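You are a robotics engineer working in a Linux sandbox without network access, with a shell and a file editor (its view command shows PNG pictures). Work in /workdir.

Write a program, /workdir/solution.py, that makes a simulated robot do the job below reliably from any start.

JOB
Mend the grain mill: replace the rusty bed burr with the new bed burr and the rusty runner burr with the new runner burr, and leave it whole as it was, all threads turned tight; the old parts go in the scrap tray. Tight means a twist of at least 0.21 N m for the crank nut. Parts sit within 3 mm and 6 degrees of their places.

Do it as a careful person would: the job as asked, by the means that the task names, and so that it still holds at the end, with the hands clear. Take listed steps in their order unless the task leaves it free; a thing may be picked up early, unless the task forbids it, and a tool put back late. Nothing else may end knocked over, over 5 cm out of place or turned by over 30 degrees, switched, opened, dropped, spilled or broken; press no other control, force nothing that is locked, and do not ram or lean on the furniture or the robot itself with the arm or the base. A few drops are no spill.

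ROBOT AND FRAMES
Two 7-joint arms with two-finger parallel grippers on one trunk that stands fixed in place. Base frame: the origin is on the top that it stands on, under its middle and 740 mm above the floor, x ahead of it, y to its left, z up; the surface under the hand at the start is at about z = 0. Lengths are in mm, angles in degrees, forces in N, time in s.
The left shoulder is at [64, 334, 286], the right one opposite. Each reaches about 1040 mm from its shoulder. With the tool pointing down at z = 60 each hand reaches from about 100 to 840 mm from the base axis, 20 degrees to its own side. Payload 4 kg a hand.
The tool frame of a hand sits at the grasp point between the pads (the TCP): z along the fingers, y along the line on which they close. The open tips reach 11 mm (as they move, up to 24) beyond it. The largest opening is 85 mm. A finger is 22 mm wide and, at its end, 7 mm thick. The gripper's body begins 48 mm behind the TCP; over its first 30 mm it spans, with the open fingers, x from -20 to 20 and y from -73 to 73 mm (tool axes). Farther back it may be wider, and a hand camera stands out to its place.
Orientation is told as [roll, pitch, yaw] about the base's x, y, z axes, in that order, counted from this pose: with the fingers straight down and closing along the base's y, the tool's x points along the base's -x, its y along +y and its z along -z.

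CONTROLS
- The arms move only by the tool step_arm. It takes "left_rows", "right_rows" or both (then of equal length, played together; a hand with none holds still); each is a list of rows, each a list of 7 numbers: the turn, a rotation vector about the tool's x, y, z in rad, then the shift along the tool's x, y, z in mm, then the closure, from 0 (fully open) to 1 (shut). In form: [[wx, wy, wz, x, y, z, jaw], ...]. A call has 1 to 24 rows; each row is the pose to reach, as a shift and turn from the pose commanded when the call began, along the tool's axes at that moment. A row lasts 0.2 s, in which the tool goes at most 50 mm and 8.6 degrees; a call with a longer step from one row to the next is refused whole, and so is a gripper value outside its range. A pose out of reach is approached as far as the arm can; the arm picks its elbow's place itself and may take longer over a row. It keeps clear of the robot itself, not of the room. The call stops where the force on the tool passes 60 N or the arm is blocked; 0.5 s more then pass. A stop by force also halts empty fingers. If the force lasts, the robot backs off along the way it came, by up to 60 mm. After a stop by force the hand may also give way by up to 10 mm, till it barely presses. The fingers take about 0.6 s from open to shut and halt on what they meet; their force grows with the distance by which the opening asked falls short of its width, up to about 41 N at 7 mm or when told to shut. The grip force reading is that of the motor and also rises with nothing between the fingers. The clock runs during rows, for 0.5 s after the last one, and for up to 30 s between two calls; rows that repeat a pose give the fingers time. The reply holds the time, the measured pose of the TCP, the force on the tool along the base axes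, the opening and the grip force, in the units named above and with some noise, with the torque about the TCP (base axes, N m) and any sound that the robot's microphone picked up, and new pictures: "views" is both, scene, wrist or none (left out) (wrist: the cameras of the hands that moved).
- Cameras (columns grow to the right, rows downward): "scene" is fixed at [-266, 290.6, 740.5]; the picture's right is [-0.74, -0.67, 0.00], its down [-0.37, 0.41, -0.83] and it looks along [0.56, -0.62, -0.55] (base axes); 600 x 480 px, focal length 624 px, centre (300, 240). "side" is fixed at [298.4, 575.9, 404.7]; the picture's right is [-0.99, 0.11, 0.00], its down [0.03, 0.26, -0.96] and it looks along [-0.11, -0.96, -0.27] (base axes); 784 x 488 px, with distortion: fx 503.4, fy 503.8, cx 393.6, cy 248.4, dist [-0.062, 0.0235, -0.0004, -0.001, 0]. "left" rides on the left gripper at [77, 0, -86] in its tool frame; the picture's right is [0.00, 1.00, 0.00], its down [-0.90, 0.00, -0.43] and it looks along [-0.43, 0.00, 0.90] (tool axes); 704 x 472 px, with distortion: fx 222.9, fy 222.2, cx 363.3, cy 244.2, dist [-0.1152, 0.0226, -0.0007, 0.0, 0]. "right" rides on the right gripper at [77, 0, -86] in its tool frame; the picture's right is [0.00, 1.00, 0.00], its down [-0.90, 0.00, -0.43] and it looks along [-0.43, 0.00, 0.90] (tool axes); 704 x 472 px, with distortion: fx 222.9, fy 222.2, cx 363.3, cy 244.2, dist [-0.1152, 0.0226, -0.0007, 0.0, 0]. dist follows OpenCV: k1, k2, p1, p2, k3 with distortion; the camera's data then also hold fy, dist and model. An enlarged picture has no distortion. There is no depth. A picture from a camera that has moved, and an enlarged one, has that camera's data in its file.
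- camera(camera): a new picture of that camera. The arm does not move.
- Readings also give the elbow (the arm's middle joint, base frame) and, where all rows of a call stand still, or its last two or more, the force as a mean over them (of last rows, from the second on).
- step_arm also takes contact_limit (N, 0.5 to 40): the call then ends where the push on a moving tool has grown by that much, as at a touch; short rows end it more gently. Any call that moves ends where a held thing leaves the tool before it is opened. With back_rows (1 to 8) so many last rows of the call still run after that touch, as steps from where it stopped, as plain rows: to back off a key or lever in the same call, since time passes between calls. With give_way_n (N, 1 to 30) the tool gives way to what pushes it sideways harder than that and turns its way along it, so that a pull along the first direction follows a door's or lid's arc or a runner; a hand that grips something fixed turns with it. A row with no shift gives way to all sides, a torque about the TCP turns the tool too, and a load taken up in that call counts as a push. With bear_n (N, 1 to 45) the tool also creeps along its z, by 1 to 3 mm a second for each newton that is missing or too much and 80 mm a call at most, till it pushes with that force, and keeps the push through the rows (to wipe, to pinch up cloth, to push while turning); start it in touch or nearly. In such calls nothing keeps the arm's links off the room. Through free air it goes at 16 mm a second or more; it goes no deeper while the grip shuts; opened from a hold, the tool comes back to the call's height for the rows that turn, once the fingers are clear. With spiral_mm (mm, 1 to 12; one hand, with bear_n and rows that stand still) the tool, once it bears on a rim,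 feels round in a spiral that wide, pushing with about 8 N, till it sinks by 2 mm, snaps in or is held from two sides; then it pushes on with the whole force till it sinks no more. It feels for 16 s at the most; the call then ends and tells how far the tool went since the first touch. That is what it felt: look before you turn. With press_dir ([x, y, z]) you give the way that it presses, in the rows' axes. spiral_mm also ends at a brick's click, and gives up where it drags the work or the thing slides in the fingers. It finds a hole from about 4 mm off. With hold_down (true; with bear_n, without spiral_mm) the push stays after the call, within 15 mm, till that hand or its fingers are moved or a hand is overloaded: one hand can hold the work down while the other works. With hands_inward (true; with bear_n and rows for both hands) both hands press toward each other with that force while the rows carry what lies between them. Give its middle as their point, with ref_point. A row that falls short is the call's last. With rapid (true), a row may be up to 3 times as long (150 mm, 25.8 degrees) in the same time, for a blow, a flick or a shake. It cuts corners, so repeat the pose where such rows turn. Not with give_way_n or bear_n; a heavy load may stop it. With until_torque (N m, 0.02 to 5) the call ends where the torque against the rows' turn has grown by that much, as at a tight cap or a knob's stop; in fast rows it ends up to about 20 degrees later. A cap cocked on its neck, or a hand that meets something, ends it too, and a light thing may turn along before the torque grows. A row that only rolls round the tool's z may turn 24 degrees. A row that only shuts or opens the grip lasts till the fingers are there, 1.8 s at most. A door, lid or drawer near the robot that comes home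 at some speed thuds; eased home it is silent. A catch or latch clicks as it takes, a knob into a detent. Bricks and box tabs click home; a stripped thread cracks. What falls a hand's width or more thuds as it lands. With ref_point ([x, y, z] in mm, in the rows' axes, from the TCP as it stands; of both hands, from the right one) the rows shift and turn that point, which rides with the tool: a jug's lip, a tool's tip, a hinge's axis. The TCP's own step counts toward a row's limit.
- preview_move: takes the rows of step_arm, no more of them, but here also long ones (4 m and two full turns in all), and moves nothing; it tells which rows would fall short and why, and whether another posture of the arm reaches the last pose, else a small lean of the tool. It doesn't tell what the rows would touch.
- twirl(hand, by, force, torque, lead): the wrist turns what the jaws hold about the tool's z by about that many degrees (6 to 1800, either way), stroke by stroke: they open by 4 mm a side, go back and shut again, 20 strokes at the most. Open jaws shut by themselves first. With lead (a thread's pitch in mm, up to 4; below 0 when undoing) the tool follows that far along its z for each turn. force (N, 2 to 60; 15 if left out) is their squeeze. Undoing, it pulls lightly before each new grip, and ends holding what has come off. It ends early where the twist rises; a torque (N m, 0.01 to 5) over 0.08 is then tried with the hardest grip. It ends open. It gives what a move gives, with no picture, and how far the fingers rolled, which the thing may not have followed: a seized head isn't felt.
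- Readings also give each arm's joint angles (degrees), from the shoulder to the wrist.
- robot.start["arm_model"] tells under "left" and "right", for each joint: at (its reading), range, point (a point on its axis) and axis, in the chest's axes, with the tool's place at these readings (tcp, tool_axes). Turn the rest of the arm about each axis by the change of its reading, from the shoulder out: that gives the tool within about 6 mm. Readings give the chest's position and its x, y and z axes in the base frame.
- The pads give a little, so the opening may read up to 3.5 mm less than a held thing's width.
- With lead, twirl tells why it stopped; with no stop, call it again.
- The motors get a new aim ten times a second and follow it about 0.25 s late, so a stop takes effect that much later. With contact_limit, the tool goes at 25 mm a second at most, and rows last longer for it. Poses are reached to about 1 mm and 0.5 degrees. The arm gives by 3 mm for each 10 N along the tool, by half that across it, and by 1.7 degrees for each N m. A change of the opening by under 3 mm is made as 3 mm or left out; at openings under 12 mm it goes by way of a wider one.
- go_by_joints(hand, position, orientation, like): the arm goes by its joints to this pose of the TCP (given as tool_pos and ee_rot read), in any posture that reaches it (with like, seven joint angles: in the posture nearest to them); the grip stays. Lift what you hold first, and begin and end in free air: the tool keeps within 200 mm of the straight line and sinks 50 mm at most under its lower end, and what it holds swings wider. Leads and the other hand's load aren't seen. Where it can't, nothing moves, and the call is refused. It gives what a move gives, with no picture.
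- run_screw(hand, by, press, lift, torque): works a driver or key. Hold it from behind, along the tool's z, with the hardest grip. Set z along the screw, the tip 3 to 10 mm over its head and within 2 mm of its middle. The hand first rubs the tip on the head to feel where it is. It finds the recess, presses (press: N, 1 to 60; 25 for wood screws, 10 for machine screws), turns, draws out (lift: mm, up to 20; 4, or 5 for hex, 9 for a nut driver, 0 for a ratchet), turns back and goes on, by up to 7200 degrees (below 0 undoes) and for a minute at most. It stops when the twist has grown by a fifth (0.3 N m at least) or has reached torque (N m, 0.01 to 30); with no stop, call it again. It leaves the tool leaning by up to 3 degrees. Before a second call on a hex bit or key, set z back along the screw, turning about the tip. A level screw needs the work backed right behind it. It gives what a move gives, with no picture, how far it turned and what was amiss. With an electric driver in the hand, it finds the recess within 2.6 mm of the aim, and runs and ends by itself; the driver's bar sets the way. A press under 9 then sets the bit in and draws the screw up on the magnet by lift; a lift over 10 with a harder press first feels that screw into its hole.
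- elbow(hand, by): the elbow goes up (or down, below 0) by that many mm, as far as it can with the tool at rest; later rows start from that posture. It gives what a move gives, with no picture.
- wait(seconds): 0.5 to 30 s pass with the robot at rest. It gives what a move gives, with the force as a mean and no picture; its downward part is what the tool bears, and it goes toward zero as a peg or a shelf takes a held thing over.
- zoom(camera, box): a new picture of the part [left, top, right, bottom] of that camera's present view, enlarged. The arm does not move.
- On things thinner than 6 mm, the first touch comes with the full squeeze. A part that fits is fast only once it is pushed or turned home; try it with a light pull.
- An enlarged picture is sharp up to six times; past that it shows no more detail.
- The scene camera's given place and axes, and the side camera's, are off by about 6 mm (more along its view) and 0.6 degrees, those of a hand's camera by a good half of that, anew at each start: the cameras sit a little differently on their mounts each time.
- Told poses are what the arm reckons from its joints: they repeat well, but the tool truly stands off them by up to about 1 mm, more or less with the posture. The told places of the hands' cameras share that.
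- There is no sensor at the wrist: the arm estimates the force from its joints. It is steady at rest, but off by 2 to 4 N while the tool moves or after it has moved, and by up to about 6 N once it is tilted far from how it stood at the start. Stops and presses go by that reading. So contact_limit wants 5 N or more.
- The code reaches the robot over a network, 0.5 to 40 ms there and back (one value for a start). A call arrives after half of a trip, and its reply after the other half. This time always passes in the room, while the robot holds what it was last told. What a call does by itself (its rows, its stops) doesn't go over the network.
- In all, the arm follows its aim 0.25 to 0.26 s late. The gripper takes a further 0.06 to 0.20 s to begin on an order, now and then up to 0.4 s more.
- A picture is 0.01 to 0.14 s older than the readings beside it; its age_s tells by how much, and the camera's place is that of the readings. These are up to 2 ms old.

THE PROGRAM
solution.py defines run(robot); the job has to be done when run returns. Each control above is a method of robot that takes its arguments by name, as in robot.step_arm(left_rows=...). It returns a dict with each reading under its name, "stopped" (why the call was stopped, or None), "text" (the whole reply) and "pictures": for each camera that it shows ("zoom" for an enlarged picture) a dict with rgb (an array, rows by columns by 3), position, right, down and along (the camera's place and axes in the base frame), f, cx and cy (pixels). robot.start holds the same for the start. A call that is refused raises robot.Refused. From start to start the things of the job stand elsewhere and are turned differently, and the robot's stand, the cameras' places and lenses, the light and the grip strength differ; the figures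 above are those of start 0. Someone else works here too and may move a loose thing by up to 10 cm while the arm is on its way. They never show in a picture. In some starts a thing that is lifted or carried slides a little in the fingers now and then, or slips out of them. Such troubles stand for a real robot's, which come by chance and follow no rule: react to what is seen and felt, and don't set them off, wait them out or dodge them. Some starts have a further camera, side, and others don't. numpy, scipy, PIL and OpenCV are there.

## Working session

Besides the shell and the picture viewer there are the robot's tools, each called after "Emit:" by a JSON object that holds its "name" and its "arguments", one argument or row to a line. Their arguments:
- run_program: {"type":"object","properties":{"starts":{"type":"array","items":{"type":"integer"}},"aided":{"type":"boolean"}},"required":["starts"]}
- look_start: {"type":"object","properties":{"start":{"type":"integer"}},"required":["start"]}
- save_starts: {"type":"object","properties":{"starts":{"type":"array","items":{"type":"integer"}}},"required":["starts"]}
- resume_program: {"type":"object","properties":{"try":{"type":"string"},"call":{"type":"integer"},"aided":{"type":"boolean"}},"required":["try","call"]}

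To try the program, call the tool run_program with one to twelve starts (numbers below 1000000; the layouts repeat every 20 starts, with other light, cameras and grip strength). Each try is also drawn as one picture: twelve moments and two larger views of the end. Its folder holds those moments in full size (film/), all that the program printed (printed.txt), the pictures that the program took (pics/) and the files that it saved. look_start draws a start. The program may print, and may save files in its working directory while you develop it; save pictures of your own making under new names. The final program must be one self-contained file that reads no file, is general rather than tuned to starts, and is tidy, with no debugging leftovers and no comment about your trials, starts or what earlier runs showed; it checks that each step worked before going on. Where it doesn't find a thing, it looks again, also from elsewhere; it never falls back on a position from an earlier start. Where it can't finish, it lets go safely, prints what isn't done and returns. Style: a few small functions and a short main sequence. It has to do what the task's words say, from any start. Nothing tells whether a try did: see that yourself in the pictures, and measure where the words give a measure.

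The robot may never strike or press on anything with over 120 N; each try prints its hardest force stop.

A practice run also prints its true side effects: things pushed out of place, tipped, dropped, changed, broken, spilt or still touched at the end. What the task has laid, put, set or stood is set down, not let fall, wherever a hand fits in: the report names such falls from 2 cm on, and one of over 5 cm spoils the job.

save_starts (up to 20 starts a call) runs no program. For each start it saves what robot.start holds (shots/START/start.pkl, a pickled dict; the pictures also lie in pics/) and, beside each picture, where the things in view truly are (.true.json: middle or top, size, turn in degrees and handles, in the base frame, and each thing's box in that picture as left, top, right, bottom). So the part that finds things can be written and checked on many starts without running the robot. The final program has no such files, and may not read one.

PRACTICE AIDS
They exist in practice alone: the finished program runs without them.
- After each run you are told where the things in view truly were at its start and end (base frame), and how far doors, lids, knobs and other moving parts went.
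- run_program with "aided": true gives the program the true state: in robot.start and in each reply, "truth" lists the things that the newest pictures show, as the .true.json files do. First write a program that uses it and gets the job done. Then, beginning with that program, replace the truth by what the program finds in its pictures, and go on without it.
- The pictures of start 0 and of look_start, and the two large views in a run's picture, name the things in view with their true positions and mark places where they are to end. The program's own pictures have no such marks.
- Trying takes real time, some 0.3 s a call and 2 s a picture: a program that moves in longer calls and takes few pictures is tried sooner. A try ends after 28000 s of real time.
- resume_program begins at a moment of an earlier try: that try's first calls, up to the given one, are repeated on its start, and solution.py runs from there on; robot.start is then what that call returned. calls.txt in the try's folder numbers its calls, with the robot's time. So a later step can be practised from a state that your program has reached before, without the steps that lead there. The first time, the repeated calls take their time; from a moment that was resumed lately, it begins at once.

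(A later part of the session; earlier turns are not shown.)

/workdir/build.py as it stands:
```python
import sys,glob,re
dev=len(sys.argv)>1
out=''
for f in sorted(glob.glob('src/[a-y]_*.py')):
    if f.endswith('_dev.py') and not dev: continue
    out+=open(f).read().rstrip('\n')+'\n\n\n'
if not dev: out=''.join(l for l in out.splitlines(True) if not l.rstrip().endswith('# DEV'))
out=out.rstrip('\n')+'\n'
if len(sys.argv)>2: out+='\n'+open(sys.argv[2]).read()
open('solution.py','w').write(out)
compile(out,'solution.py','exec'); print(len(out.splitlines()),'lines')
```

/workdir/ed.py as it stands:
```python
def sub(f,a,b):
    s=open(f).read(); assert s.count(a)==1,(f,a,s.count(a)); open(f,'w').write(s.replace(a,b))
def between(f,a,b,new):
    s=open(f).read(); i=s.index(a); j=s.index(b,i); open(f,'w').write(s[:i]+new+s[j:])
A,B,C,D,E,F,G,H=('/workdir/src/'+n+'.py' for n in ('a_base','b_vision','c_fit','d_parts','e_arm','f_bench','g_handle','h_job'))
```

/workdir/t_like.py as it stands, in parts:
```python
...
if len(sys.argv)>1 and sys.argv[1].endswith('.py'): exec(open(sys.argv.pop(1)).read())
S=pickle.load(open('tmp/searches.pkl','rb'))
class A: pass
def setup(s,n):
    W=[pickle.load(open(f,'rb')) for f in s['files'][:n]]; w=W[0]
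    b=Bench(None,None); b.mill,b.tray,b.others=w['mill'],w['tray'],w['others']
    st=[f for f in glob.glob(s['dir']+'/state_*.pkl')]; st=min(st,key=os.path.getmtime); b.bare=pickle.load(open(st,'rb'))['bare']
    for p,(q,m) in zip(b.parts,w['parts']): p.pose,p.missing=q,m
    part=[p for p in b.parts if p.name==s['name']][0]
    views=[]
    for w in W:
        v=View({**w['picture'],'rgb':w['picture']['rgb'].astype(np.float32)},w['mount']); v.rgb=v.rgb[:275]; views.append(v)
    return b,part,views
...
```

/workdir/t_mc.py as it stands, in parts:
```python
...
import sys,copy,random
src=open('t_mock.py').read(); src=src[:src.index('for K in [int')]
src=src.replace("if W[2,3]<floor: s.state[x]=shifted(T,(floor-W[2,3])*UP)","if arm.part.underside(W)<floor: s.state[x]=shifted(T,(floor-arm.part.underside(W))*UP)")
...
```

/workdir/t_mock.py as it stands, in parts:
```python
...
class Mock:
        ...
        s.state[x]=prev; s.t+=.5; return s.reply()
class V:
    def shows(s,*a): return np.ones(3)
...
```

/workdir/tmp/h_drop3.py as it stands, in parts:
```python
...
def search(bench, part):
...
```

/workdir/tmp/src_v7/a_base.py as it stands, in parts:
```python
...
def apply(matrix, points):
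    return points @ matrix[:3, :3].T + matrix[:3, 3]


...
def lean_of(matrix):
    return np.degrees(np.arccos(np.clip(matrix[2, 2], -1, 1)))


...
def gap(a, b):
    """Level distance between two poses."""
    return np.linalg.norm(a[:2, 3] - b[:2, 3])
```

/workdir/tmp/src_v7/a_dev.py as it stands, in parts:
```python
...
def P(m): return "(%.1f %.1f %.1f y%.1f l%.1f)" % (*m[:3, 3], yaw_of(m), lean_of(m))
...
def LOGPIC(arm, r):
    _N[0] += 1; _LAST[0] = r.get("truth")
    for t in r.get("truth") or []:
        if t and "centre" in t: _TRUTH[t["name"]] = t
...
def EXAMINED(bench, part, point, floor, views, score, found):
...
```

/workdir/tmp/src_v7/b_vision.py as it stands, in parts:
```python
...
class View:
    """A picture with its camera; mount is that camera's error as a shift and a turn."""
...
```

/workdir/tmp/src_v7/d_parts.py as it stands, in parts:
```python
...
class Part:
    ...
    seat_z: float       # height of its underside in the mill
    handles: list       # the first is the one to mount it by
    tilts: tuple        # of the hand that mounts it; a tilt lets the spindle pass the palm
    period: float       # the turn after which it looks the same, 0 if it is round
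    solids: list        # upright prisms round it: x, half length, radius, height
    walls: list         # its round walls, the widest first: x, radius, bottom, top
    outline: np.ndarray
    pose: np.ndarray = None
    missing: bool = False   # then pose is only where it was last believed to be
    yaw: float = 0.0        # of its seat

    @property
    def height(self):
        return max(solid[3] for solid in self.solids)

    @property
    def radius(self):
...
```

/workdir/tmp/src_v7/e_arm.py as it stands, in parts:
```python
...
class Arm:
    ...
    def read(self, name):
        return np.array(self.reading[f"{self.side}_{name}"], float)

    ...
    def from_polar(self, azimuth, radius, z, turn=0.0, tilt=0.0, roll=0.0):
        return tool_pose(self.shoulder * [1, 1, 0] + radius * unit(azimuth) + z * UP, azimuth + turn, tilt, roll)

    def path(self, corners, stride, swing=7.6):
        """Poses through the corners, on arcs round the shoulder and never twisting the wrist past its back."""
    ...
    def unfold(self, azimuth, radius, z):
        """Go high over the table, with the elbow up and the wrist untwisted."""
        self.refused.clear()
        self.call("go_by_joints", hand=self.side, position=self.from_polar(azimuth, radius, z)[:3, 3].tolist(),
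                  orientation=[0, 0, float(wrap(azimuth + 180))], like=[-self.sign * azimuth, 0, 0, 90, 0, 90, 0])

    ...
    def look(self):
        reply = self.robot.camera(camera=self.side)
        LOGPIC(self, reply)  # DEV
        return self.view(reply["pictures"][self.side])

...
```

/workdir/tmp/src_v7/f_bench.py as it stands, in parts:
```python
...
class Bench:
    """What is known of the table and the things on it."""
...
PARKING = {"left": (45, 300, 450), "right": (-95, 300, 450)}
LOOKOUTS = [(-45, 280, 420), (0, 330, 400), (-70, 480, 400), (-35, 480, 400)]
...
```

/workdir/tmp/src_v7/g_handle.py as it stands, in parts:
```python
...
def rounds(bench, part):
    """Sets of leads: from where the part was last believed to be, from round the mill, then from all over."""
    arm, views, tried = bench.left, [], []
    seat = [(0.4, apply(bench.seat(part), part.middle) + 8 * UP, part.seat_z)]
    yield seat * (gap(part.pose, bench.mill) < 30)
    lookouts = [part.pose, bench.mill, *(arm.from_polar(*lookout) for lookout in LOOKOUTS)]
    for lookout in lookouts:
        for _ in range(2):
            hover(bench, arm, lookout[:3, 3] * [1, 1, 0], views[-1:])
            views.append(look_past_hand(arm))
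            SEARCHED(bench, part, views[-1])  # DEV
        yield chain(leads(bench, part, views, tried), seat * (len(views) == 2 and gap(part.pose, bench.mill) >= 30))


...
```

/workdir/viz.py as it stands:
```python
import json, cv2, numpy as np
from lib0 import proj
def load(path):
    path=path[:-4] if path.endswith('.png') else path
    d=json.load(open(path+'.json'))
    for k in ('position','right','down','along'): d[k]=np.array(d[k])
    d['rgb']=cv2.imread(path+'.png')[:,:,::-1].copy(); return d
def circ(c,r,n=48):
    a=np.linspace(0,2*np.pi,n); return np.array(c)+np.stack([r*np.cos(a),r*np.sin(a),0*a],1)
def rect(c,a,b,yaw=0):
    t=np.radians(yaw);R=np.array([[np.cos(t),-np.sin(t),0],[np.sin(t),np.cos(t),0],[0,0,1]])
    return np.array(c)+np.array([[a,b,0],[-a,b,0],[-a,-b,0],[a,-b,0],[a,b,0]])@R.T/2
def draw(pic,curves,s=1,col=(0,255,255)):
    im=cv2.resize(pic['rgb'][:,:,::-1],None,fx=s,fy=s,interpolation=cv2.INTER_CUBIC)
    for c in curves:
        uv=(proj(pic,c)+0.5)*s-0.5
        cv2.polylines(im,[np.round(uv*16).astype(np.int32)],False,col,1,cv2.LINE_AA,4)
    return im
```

```bash
cd /workdir; cat > tmp/e1.py <<'EOF'
from ed import *
sub(G,'''    yield seat * (gap(part.pose, bench.mill) < 30)
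    lookouts = [part.pose, bench.mill, *(arm.from_polar(*lookout) for lookout in LOOKOUTS)]
    for lookout in lookouts:
''','''    early, late = (seat, []) if gap(part.pose, bench.mill) < 30 else ([], seat)
    yield early
    for lookout in (part.pose, bench.mill, *(arm.from_polar(*lookout) for lookout in LOOKOUTS)):
''')
sub(G,'''seat * (len(views) == 2 and gap(part.pose, bench.mill) >= 30))''','''late if len(views) == 2 else [])''')
EOF
python3 tmp/e1.py 2>&1 || (cp tmp/e1.py e1.py && python3 e1.py; rm e1.py); grep -n "early" src/g_handle.py; cat src/a_dev.py; grep -l "rusty.*slipped" runs/0*/printed.txt | head -40
```

```text
114:    early, late = (seat, []) if gap(part.pose, bench.mill) < 30 else ([], seat)
115:    yield early
import time, pickle
_T0 = time.time(); _LOG = open("log.txt", "w"); _TRUTH = {}; _N = [0, 0]; _LAST = [None]; _FREE = []
def LOG(*a): print(*a, file=_LOG, flush=True)
def P(m): return "(%.1f %.1f %.1f y%.1f l%.1f)" % (*m[:3, 3], yaw_of(m), lean_of(m))
def LOGCALL(arm, control, a):
    r = arm.reading; g = lambda k: r[arm.side + "_" + k]; _N[0] += 1
    opt = " ".join(f"{k}={v}" for k, v in a.items() if k in ("contact_limit", "bear_n", "spiral_mm", "until_torque", "give_way_n"))
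    ex = " | ".join(l for l in r["text"].split("\n") if not l.startswith(("left_", "right_", "chest", "t:", "left joints", "right joints", "stopped")))
    n = len(a.get(arm.side + "_rows", []))
    LOG("  #%d [%d] t%.1f" % (_N[0], time.time() - _T0, r["t"]), arm.side[0], control[:5], n, opt, "p", g("tool_pos"), "r", g("ee_rot"), "F", g("contact_force"), "Tz", g("wrist_torque")[2], "w", g("grip_width"), "gf", g("finger_force"), "q", [int(v) for v in g("joint angles")], (r["stopped"] or "")[:90], ex[:300])
def LOGPIC(arm, r):
    _N[0] += 1; _LAST[0] = r.get("truth")
    for t in r.get("truth") or []:
        if t and "centre" in t: _TRUTH[t["name"]] = t
def TRUE(part):
    t = _TRUTH.get({"hopper": "mill hopper", "crank": "mill crank"}.get(part.name, part.name), None)
    if not t: return ""
    c = np.array(t["centre"], float) - [0, 0, part.height / 2]
    if part.name == "crank": c -= 41 * unit(t["yaw"])
    return "TRUE (%.1f %.1f %.1f y%.0f l%.0f)" % (*c, t["yaw"], t["tilt"])
def SAVE(n, a): cv2.imwrite(n, a.astype(np.uint8) * 255)
def OVER(view, outline, where, text, guess, arm):
    pickle.dump(dict(picture={k: v for k, v in view.picture.items() if k != "rgb"}, mount=arm.mount, guess=guess, found=where, text=text, tool=arm.tool, hold=arm.hold if arm.part else None, truth=_LAST[0]), open("s%03d.pkl" % _N[0], "wb"))
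    im = U8(view.picture)["rgb"][:, :, ::-1].copy(); _N[1] += 1
    for u in view.project(apply(where, outline[:, :3])): cv2.circle(im, tuple(int(x) for x in np.round(np.clip(u, -99, 9999) * 16)), 20, (255, 255, 0), -1, cv2.LINE_AA, 4)
    cv2.putText(im, "#%d %s" % (_N[0], text), (5, im.shape[0] - 10), 0, 0.8, (255, 255, 255), 2)
    cv2.imwrite("o%03d.jpg" % _N[0], im)
    LOG("      pic #%d" % _N[0], "mount", np.round(view.position - view.picture["position"], 2).tolist())
def EXTRA(arm):
    for cam in (arm.side, "scene"):
        r = arm.robot.camera(camera=cam); LOGPIC(arm, r)
    LOG("EXTRA #%d" % _N[0], [(n, t["centre"], t["yaw"], t["tilt"]) for n, t in _TRUTH.items() if n.split()[0] in ("mill", "new", "rusty", "crank")])
def STAGE(bench, action, part):
    LOG("=====", action.__name__, part.name, "after call", _N[0], "t", bench.left.reading["t"])
    state = dict(mill=bench.mill, tray=bench.tray, bare=bench.bare, others=bench.others, mount=bench.left.mount, parts=[(p.pose, p.yaw) for p in bench.parts])
    pickle.dump(state, open("state_%s_%s.pkl" % (action.__name__, part.name.replace(" ", "_")), "wb"))
def EXAMINED(bench, part, point, floor, views, score, found):
    LOG("examined", part.name, "%.2f" % score, np.round(point), P(found) if views else None, "middle", np.round(apply(found, part.height / 2 * UP)) if views else None, _TRUTH.get({"hopper": "mill hopper", "crank": "mill crank"}.get(part.name, part.name)))
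    pickle.dump(dict(pictures=[U8(v.picture) for v in views], mount=bench.left.mount, point=point, floor=floor, name=part.name, found=found, score=score, truth=dict(_TRUTH), mill=bench.mill), open("e%03d.pkl" % _N[0], "wb"))
    ims = []
    for v in views:
        im = U8(v.picture)["rgb"][:, :, ::-1].copy()
        for u in v.project(apply(found, part.outline[:, :3])): cv2.circle(im, tuple(int(x) for x in np.round(np.clip(u, -99, 9999) * 16)), 24, (255, 255, 0), -1, cv2.LINE_AA, 4)
        ims.append(cv2.resize(im, (int(im.shape[1] * 400 / im.shape[0]), 400), interpolation=cv2.INTER_AREA))
    if ims: cv2.imwrite("e%03d.jpg" % _N[0], cv2.putText(np.hstack(ims), "#%d %s %.2f" % (_N[0], part.name, score), (5, 390), 0, 0.8, (255, 255, 255), 2))
def SEARCHED(bench, part, view):
    pickle.dump(dict(picture=U8(view.picture), mount=bench.left.mount, name=part.name, truth=dict(_TRUTH), mill=bench.mill, others=bench.others, tray=bench.tray, parts=[(p.pose, p.missing) for p in bench.parts]), open("w%03d.pkl" % _N[0], "wb"))
def U8(p): return {**p, "rgb": np.clip(p["rgb"] + .5, 0, 255).astype(np.uint8)}
runs/012_start104/printed.txt
runs/013_start103/printed.txt
runs/013_start105/printed.txt
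runs/013_start109/printed.txt
runs/013_start117/printed.txt
runs/015_start231/printed.txt
runs/016_start120/printed.txt
runs/016_start121/printed.txt
runs/016_start122/printed.txt
runs/016_start127/printed.txt
runs/016_start131/printed.txt
runs/016_start136/printed.txt
runs/017_start145/printed.txt
```

```bash
cd /workdir; cat src/e_arm.py
```

```text
# ---------------------------------------------------------------- an arm

TIME_LIMIT = 2600.0
UPPER_ARM, FOREARM, HAND = 420.8, 314.3, 309.5


class Arm:
    def __init__(self, robot, side):
        self.robot, self.side, self.reading = robot, side, robot.start
        self.sign = 1 if side == "left" else -1
        self.shoulder = np.array([*robot.start["arm_model"][side]["point"][0][:2], 0]) + robot.start["chest position"]
        self.mount = np.zeros(6)
        self.opening = 85.0
        self.part, self.hold = None, None   # what it holds, and its pose in the tool frame
        self.width = 0.0                    # of that part between the fingers
        self.parked = self.slipped = False
        self.refused = []                   # tool poses that it could not get to
        self.start_tool, self.lens = self.tool, robot.start["pictures"][side]
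        self.tint = tint_of(self.lens)

    def read(self, name):
        return np.array(self.reading[f"{self.side}_{name}"], float)

    @property
    def tool(self):
        roll, tilt, yaw = self.read("ee_rot")
        return tool_pose(self.read("tool_pos"), yaw + 180, tilt, roll)

    def call(self, control, **arguments):
        """Run a control that moves the arm; tells whether it was stopped early."""
        try:
            self.reading = getattr(self.robot, control)(**arguments)
        except self.robot.Refused as refusal:
            raise Failed(f"the {self.side} arm refused a move: {refusal}") from refusal
        LOGCALL(self, control, arguments)  # DEV
        if self.part and not self.feels(self.width):
            part, self.part, self.slipped = self.part, None, True
            part.lose(self.tool @ self.hold, "slipped in the fingers")
        return bool(self.reading["stopped"])

    def feels(self, width):
        return abs(self.read("grip_width") - width + 1) < 3.5 and self.read("finger_force") > 10

    def rows(self, tools):
        steps = np.linalg.inv(self.tool) @ np.array(tools)
        turns = Rotation.from_matrix(steps[:, :3, :3]).as_rotvec()
        return [[*map(float, turn), *map(float, step[:3, 3]), 1 - self.opening / 85] for turn, step in zip(turns, steps)]

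    def step(self, rows, **options):
        return self.call("step_arm", **{f"{self.side}_rows": rows}, **options)

    def polar(self, tool):
        heading, tilt, roll = tool_angles(tool)
        offset = tool[:3, 3] - self.shoulder
        return np.array([bearing(offset), np.hypot(*offset[:2]), tool[2, 3], wrap(heading - bearing(offset)), tilt, roll])

    def from_polar(self, azimuth, radius, z, turn=0.0, tilt=0.0, roll=0.0):
        return tool_pose(self.shoulder * [1, 1, 0] + radius * unit(azimuth) + z * UP, azimuth + turn, tilt, roll)

    def path(self, corners, stride, swing=7.6):
        """Poses through the corners, on arcs round the shoulder and never twisting the wrist past its back."""
        poses = []
        for start, end in zip(corners, corners[1:]):
            a, b = self.polar(start), self.polar(end)
            d = b - a
            length = np.linalg.norm([np.radians(d[0]) * max(a[1], b[1]), d[1], d[2]])
            count = int(max(length / stride, np.hypot(abs(d[0] + d[3]) + abs(d[5]), d[4]) / swing)) + 1
            poses += [self.from_polar(*(a + d * k / count)) for k in range(1, count + 1)]
        return poses

    def move(self, *corners, stride=40.0, **options):
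        """Go through the corners; tells whether the hand was stopped or fell short."""
        poses = self.path([self.tool, *[corner for corner in corners for _ in range(2)][:-1]], stride)
        for first in range(0, len(poses), 22):
            some = poses[first:first + 22]
            if self.step(self.rows(some), **options) or np.linalg.norm((self.tool - some[-1])[:3, 3]) > 8:
                return True
        return False

    def settle(self, tool):
        """Take out what is left of the way to a pose."""
        if np.linalg.norm(self.tool[:3, 3] - tool[:3, 3]) > 1.3:
            self.move(tool, stride=10)

    def rise(self, by, stride=20.0):
        return self.move(shifted(self.tool, by * UP), stride=stride)

    def grip(self, opening):
        self.opening = float(np.clip(opening, 0, 85))
        self.step([[0, 0, 0, 0, 0, 0, 1 - self.opening / 85]] * 2)

    def reach(self, tools):
        """Margin of each tool pose to the ends of the arm's reach, to its easy turns and to the mast."""
        wrists = tools[:, :3, 3] - HAND * tools[:, :3, 2] - self.shoulder
        distance, azimuth = np.linalg.norm(wrists, axis=1), bearing(wrists.T)
        sag = np.arccos(np.clip((distance ** 2 + FOREARM ** 2 - UPPER_ARM ** 2) / (2 * distance * FOREARM), -1, 1))
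        slope = np.arcsin(wrists[:, 2] / distance) - sag
        forearms = np.cos(slope) * unit(azimuth) + np.outer(UP, np.sin(slope))
        forearms = np.einsum("ik,kij->jk", forearms, tools[:, :3, :3])
        bend, twist = np.degrees(np.arccos(np.clip(forearms[2], -1, 1))), bearing(forearms)
        turn = wrap(bearing(tools[:, :3, 0].T) - azimuth)
        past_mast = np.where(-self.sign * wrists[:, 1] > 300, 45 + wrists[:, 0] * 330 / (abs(wrists[:, 1]) + 1), 99)
        level = np.minimum(400 * (0.42 - abs(tools[:, 2, 1])), 600 * (-0.12 - tools[:, 2, 2]))
        return np.min([distance - 258, 716 - distance, 125 - abs(turn), 150 - abs(twist), 4 * (bend - 8), 3 * (118 - bend),
                       past_mast, level], 0) / 2

    def trust(self, tools):
        """Near 0 for tool poses like one that it could not get to, else 1."""
        return np.prod([np.ones(tools.shape[:-2]), *(1 - likeness(tools, tool) for tool in self.refused)], 0)

    def can_follow(self, *corners):
        paths = (self.path([self.tool, *corners], stride, stride / 4) for stride in (120, 180, 270, 400, 999))
        rows = self.rows(next(path for path in paths if len(path) <= 24))
        try:
            answer = self.robot.preview_move(**{f"{self.side}_rows": rows})["text"]
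        except self.robot.Refused as refusal:
            answer = str(refusal)
        LOGPIC(self, {}), LOG("preview", len(rows), answer[:300])  # DEV
        return "every row is in reach" in answer

    def unfold(self, azimuth, radius, z):
        """Go high over the table, with the elbow up and the wrist untwisted."""
        self.refused.clear()
        self.call("go_by_joints", hand=self.side, position=self.from_polar(azimuth, radius, z)[:3, 3].tolist(),
                  orientation=[0, 0, float(wrap(azimuth + 180))], like=[-self.sign * azimuth, 0, 0, 90, 0, 90, 0])

    def straighten(self):
        """Rise from where it is stuck and unfold there."""
        azimuth, radius, z = self.polar(self.tool)[:3]
        self.rise(max(330 - z, 1))
        self.unfold(np.clip(azimuth, -75, 75), np.clip(radius, 300, 420), 400)

    def view(self, picture):
        return View({**picture, "rgb": (picture["rgb"] / self.tint).astype(np.float32)}, self.mount)

    def look(self):
        reply = self.robot.camera(camera=self.side)
        LOGPIC(self, reply)  # DEV
        return self.view(reply["pictures"][self.side])

    def zoom(self, points, margin):
        """An enlarged picture of these points, or None if they are out of view."""
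        moved, lens = self.tool @ np.linalg.inv(self.start_tool), self.lens
        axes = {key: moved[:3, :3] @ lens[key] for key in ("right", "down", "along")}
        view = View({**lens, **axes, "position": apply(moved, np.array(lens["position"]))}, self.mount)
        pixels, pad = view.project(points), margin * view.scale(points.mean(0))
        low = np.maximum(pixels.min(0) - pad, 0)
        high = np.minimum(pixels.max(0) + pad, np.array(view.rgb.shape[1::-1]) - 1)
        if pad < 0 or (high - low).min() < 8:
            return None
        reply = self.robot.zoom(camera=self.side, box=[int(v) for v in (*low, *high)])
        LOGPIC(self, reply)  # DEV
        return self.view(reply["pictures"]["zoom"])
```

```bash
cd /workdir; python3 build.py dev; cat > t_search.py <<'EOF'
# exercise the real search() with the mock robot's motion and recorded pictures
import sys
args=sys.argv[1:]; sys.argv=sys.argv[:1]
m=open('t_mock.py').read()
exec(m[:m.index('class V:')])
import itertools
os.chdir('/workdir'); S=pickle.load(open('tmp/searches.pkl','rb')); 
SEARCHED=lambda *a:None; EXAMINED=lambda b,p,pt,fl,v,s,f:print('   examined',np.round(pt),fl,'%.2f'%s); LOGPIC=lambda *a:None
def LOG(*a):
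    if a[0] in('likely',): print('  ',*a)
def F32(p,m): return View({**p,'rgb':p['rgb'].astype(np.float32)},m)
for i in map(int,args):
    s=S[i]; W=[pickle.load(open(f,'rb')) for f in s['files']]; w=W[0]
    n0=int(s['files'][0][-7:-4]); E=[pickle.load(open(f,'rb')) for f in sorted(glob.glob(s['dir']+'/e*.pkl')) if n0-20<int(f[-7:-4])<int(s['files'][-1][-7:-4])+30]
    E=[e for e in E if e['name']==s['name']]
    r=Mock(0); b=Bench(Arm(r,'left'),Arm(r,'right')); r.bench=b
    b.right.unfold(*PARKING['right']); b.right.parked=True; b.left.unfold(*LOOKOUTS[0])
    b.mill,b.tray,b.others=w['mill'],w['tray'],w['others']
    st=min(glob.glob(s['dir']+'/state_*.pkl'),key=os.path.getmtime); b.bare=pickle.load(open(st,'rb'))['bare']
    for p,(q,mi) in zip(b.parts,w['parts']): p.pose,p.missing,p.yaw=q,mi,-90
    part=[p for p in b.parts if p.name==s['name']][0]
    cyc=itertools.cycle(W); Arm.look=lambda a:(lambda w:F32(w['picture'],w['mount']))(next(cyc))
    st=dict(k=0)
    def zoom(a,pts,margin):
        e=min(E,key=lambda e:np.linalg.norm(e['point']-pts[0])); st['k']+=1
        return F32(e['pictures'][st['k']%len(e['pictures'])],e['mount']) if e['pictures'] else None
    Arm.zoom=zoom
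    def look_past_hand(arm):
        v=arm.look(); v.rgb=v.rgb[:275]; return v
    print(i,s['dir'],s['name'],s['truth']['centre'],s['truth']['tilt'],'believed',P(part.pose),len(W),len(E)); t=time.time()
    try: search(b,part); print('  FOUND',np.round(apply(part.pose,part.middle)),round(lean_of(part.pose)),'%.0fs'%(time.time()-t))
    except Hopeless as e: print('  ',e,'%.0fs'%(time.time()-t))
EOF
timeout 560 python3 t_search.py 52 87 55 69 3 10 20 2>&1 | tail -70
```

```text
1782 lines
52 runs/016_start121 new runner burr [449.0, -34.0, 19.0] 112 believed (313.9 -24.4 162.6 y-15.6 l0.0) 11 10
   likely new runner burr 0.33 [458. -38.  11.] 
   examined [458. -38.  11.] 0.0 0.05
   likely new runner burr 0.15 [438. -15.  11.] 
   examined [438. -15.  11.] 0.0 0.05
   likely new runner burr 0.40 [ 290. -131.  118.] 
   examined [ 290. -131.  118.] 104 0.25
   likely new runner burr 0.35 [  95. -405.   11.] 
   examined [  95. -405.   11.] 0.0 0.02
   likely new runner burr 0.23 [ 435. -408.   11.] 
   examined [ 435. -408.   11.] 0.0 0.13
  FOUND [ 290. -131.   99.] 13 119s
87 runs/016_start136 rusty runner burr [218.0, 118.0, 19.0] 112 believed (319.7 -126.1 182.0 y-71.2 l0.4) 12 12
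   likely rusty runner burr 0.40 [339.  69. 118.] 
   examined [339.  69. 118.] 104 0.15
   likely rusty runner burr 0.27 [210. 120.  11.] 
   examined [210. 120.  11.] 0.0 0.28
   likely rusty runner burr 0.18 [240. 115.  11.] 
   examined [240. 115.  11.] 0.0 0.28
  FOUND [243. 119.  29.] 111 82s
55 runs/016_start122 hopper [240.0, -180.0, 120.0] 0 believed (255.6 -131.8 228.9 y-99.6 l0.1) 4 3
   likely hopper 0.40 [ 239. -181.  128.] 
   examined [ 239. -181.  128.] 81.0 0.31
  FOUND [ 239. -181.  120.] 0 20s
69 runs/016_start128 crank [140.0, -74.0, 176.0] 18 believed (166.0 -2.7 209.4 y-74.4 l0.2) 6 5
   likely crank 0.48 [ 120. -150.   11.] 
   examined [ 120. -150.   11.] 0.0 0.09
   likely crank 0.40 [140. -29. 176.] 
   examined [140. -29. 176.] 162 0.29
   likely crank 0.32 [ 140. -125.   11.] 
   examined [ 140. -125.   11.] 0.0 0.10
   likely crank 0.30 [ 80. -15. 171.] 
   examined [ 80. -15. 171.] 160.0 0.17
  FOUND [139. -30. 173.] 19 64s
3 runs/013_start103 hopper [86.0, -46.0, 37.0] 93 believed (183.7 -76.5 123.0 y-134.9 l0.3) 2 1
   likely hopper 0.52 [ 98. -52.  44.] 
   examined [ 98. -52.  44.] 0.0 0.47
  FOUND [ 84. -45.  36.] 94 16s
10 runs/013_start104 hopper [350.0, 221.0, 39.0] 0 believed (426.4 183.4 0.0 y-20.0 l0.0) 2 2
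   likely hopper 0.59 [352. 222.  44.] 
   examined [352. 222.  44.] 0.0 0.47
  FOUND [349. 222.  38.] 0 16s
20 runs/013_start109 hopper [184.0, 40.0, 39.0] 0 believed (226.2 115.9 129.9 y-139.8 l0.2) 2 1
   likely hopper 0.56 [185.  45.  44.] 
   examined [185.  45.  44.] 0.0 0.46
  FOUND [185.  41.  38.] 0 18s
```

```bash
cd /workdir; for d in 012_start104 013_start103 013_start105 013_start109 013_start117 015_start231; do echo == $d; grep -h "rusty.*slipped\|^examined rusty\|^FOUND rusty" runs/$d/log.txt | cut -c1-200; done
```

```text
== 012_start104
LOST the rusty bed burr slipped out of the fingers
== 013_start103
MISHAP the rusty runner burr slipped in the fingers
examined rusty runner burr 0.31 [442. -58.  11.] (435.6 -67.9 30.8 y129.1 l108.3) middle [446. -37.  20.] {'name': 'rusty runner burr', 'centre': [448.0, -39.0, 20.0], 'size': [58.0, 58.0, 68.0], 'yaw
FOUND rusty runner burr err 2.8 lean err 0.7 {'name': 'rusty runner burr', 'centre': [448.0, -39.0, 20.0], 'size': [58.0, 58.0, 68.0], 'yaw': -34.0, 'tilt': 109, 'foot_top_z': [-30.0, 70.0]}
MISHAP the rusty bed burr slipped in the fingers
examined rusty bed burr 0.46 [345. -42.  11.] (344.3 -39.9 -0.9 y50.7 l0.2) middle [344. -40.   5.] {'name': 'rusty bed burr', 'centre': [346.0, -41.0, 6.0], 'size': [58.0, 58.0, 12.0], 'yaw': 51.0, '
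FOUND rusty bed burr err 2.1 lean err 0.0 {'name': 'rusty bed burr', 'centre': [346.0, -41.0, 6.0], 'size': [58.0, 58.0, 12.0], 'yaw': 51.0, 'tilt': 180, 'foot_top_z': [0.0, 12.0]}
== 013_start105
MISHAP the rusty runner burr slipped in the fingers
examined rusty runner burr 0.36 [ 200. -308.   11.] (198.8 -309.2 -0.8 y-18.3 l0.3) middle [ 199. -309.   33.] {'name': 'rusty runner burr', 'centre': [196.0, -310.0, 34.0], 'size': [58.0, 58.0, 68.0]
FOUND rusty runner burr err 3.0 lean err 0.0 {'name': 'rusty runner burr', 'centre': [196.0, -310.0, 34.0], 'size': [58.0, 58.0, 68.0], 'yaw': -108.0, 'tilt': 0, 'foot_top_z': [0.0, 68.0]}
== 013_start109
MISHAP the rusty bed burr slipped in the fingers
examined rusty bed burr 0.53 [ 288. -222.   11.] (286.8 -220.5 -2.6 y90.5 l0.3) middle [ 287. -220.    3.] {'name': 'rusty bed burr', 'centre': [286.0, -221.0, 6.0], 'size': [58.0, 58.0, 12.0], 'yaw':
FOUND rusty bed burr err 1.0 lean err 0.0 {'name': 'rusty bed burr', 'centre': [286.0, -221.0, 6.0], 'size': [58.0, 58.0, 12.0], 'yaw': -89.0, 'tilt': 0, 'foot_top_z': [0.0, 12.0]}
== 013_start117
MISHAP the rusty runner burr slipped in the fingers
examined rusty runner burr 0.49 [ 308. -392.   11.] (306.7 -391.0 3.6 y-99.0 l0.5) middle [ 306. -391.   38.] {'name': 'rusty runner burr', 'centre': [307.0, -390.0, 38.0], 'size': [58.0, 58.0, 68.0],
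FOUND rusty runner burr err 1.1 lean err 0.0 {'name': 'rusty runner burr', 'centre': [307.0, -390.0, 38.0], 'size': [58.0, 58.0, 68.0], 'yaw': -10.0, 'tilt': 0, 'foot_top_z': [4.0, 72.0]}
MISHAP the rusty bed burr slipped in the fingers
examined rusty bed burr 0.17 [ 322. -100.   92.] (309.2 -108.4 105.3 y-49.4 l109.3) middle [ 315. -108.  103.] {'name': 'rusty bed burr', 'centre': [240.0, -130.0, 98.0], 'size': [58.0, 58.0, 12.0], '
examined rusty bed burr 0.55 [ 355. -122.   11.] (376.7 -113.5 -0.2 y-16.7 l0.5) middle [ 377. -114.    6.] {'name': 'rusty bed burr', 'centre': [240.0, -130.0, 98.0], 'size': [58.0, 58.0, 12.0], 'yaw
examined rusty bed burr 0.04 [ 235. -136.   97.] (233.3 -122.8 76.1 y142.0 l3.6) middle [ 233. -123.   82.] {'name': 'rusty bed burr', 'centre': [240.0, -130.0, 98.0], 'size': [58.0, 58.0, 12.0], 'yaw
== 015_start231
MISHAP the rusty runner burr slipped in the fingers
examined rusty runner burr 0.43 [341.  71. 118.] (341.3 71.0 104.0 y167.6 l0.0) middle [341.  71. 138.] None
```

```bash
cd /workdir; ls runs/013_start117 | grep -v "pkl\|jpg" | head; cat runs/013_start117/printed.txt | cut -c1-200 | head -30; grep -n "MISHAP\|=====\|FOUND" runs/013_start117/log.txt | cut -c1-120
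```

```text
bare.png
calls.txt
film
film.png
log.txt
pics
printed.txt
solution.py
the crank nut slipped in the fingers
FAILED take_off crank nut lost crank nut
the crank slipped in the fingers
FAILED take_off crank lost crank
the hopper slipped in the fingers
ok take_off hopper 364.1
the rusty runner burr slipped in the fingers
ok scrap rusty runner burr 407.7
the rusty bed burr cannot be brought to its place
the rusty bed burr slipped in the fingers
FAILED scrap rusty bed burr lost rusty bed burr
37:===== take_off crank nut after call 23 t 55.2
113:MISHAP the crank nut slipped in the fingers
178:===== take_off crank after call 124 t 241.3
196:MISHAP the crank slipped in the fingers
239:===== take_off hopper after call 164 t 313.9
257:MISHAP the hopper slipped in the fingers
284:FOUND hopper err 2.2 lean err 0.0 {'name': 'mill hopper', 'centre': [282.0, 100.0, 39.0], 'size': [78.0, 78.0, 77.0]
285:===== scrap rusty runner burr after call 194 t 364.1
303:MISHAP the rusty runner burr slipped in the fingers
329:FOUND rusty runner burr err 1.1 lean err 0.0 {'name': 'rusty runner burr', 'centre': [307.0, -390.0, 38.0], 'size': 
330:===== scrap rusty bed burr after call 223 t 407.7
344:MISHAP the rusty bed burr cannot be brought to its place
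350:MISHAP the rusty bed burr slipped in the fingers
```

```bash
cd /workdir; python3 build.py dev tmp/h_drop3.py; python3 -m pyflakes solution.py 2>/dev/null | head
```

```text
1899 lines
```

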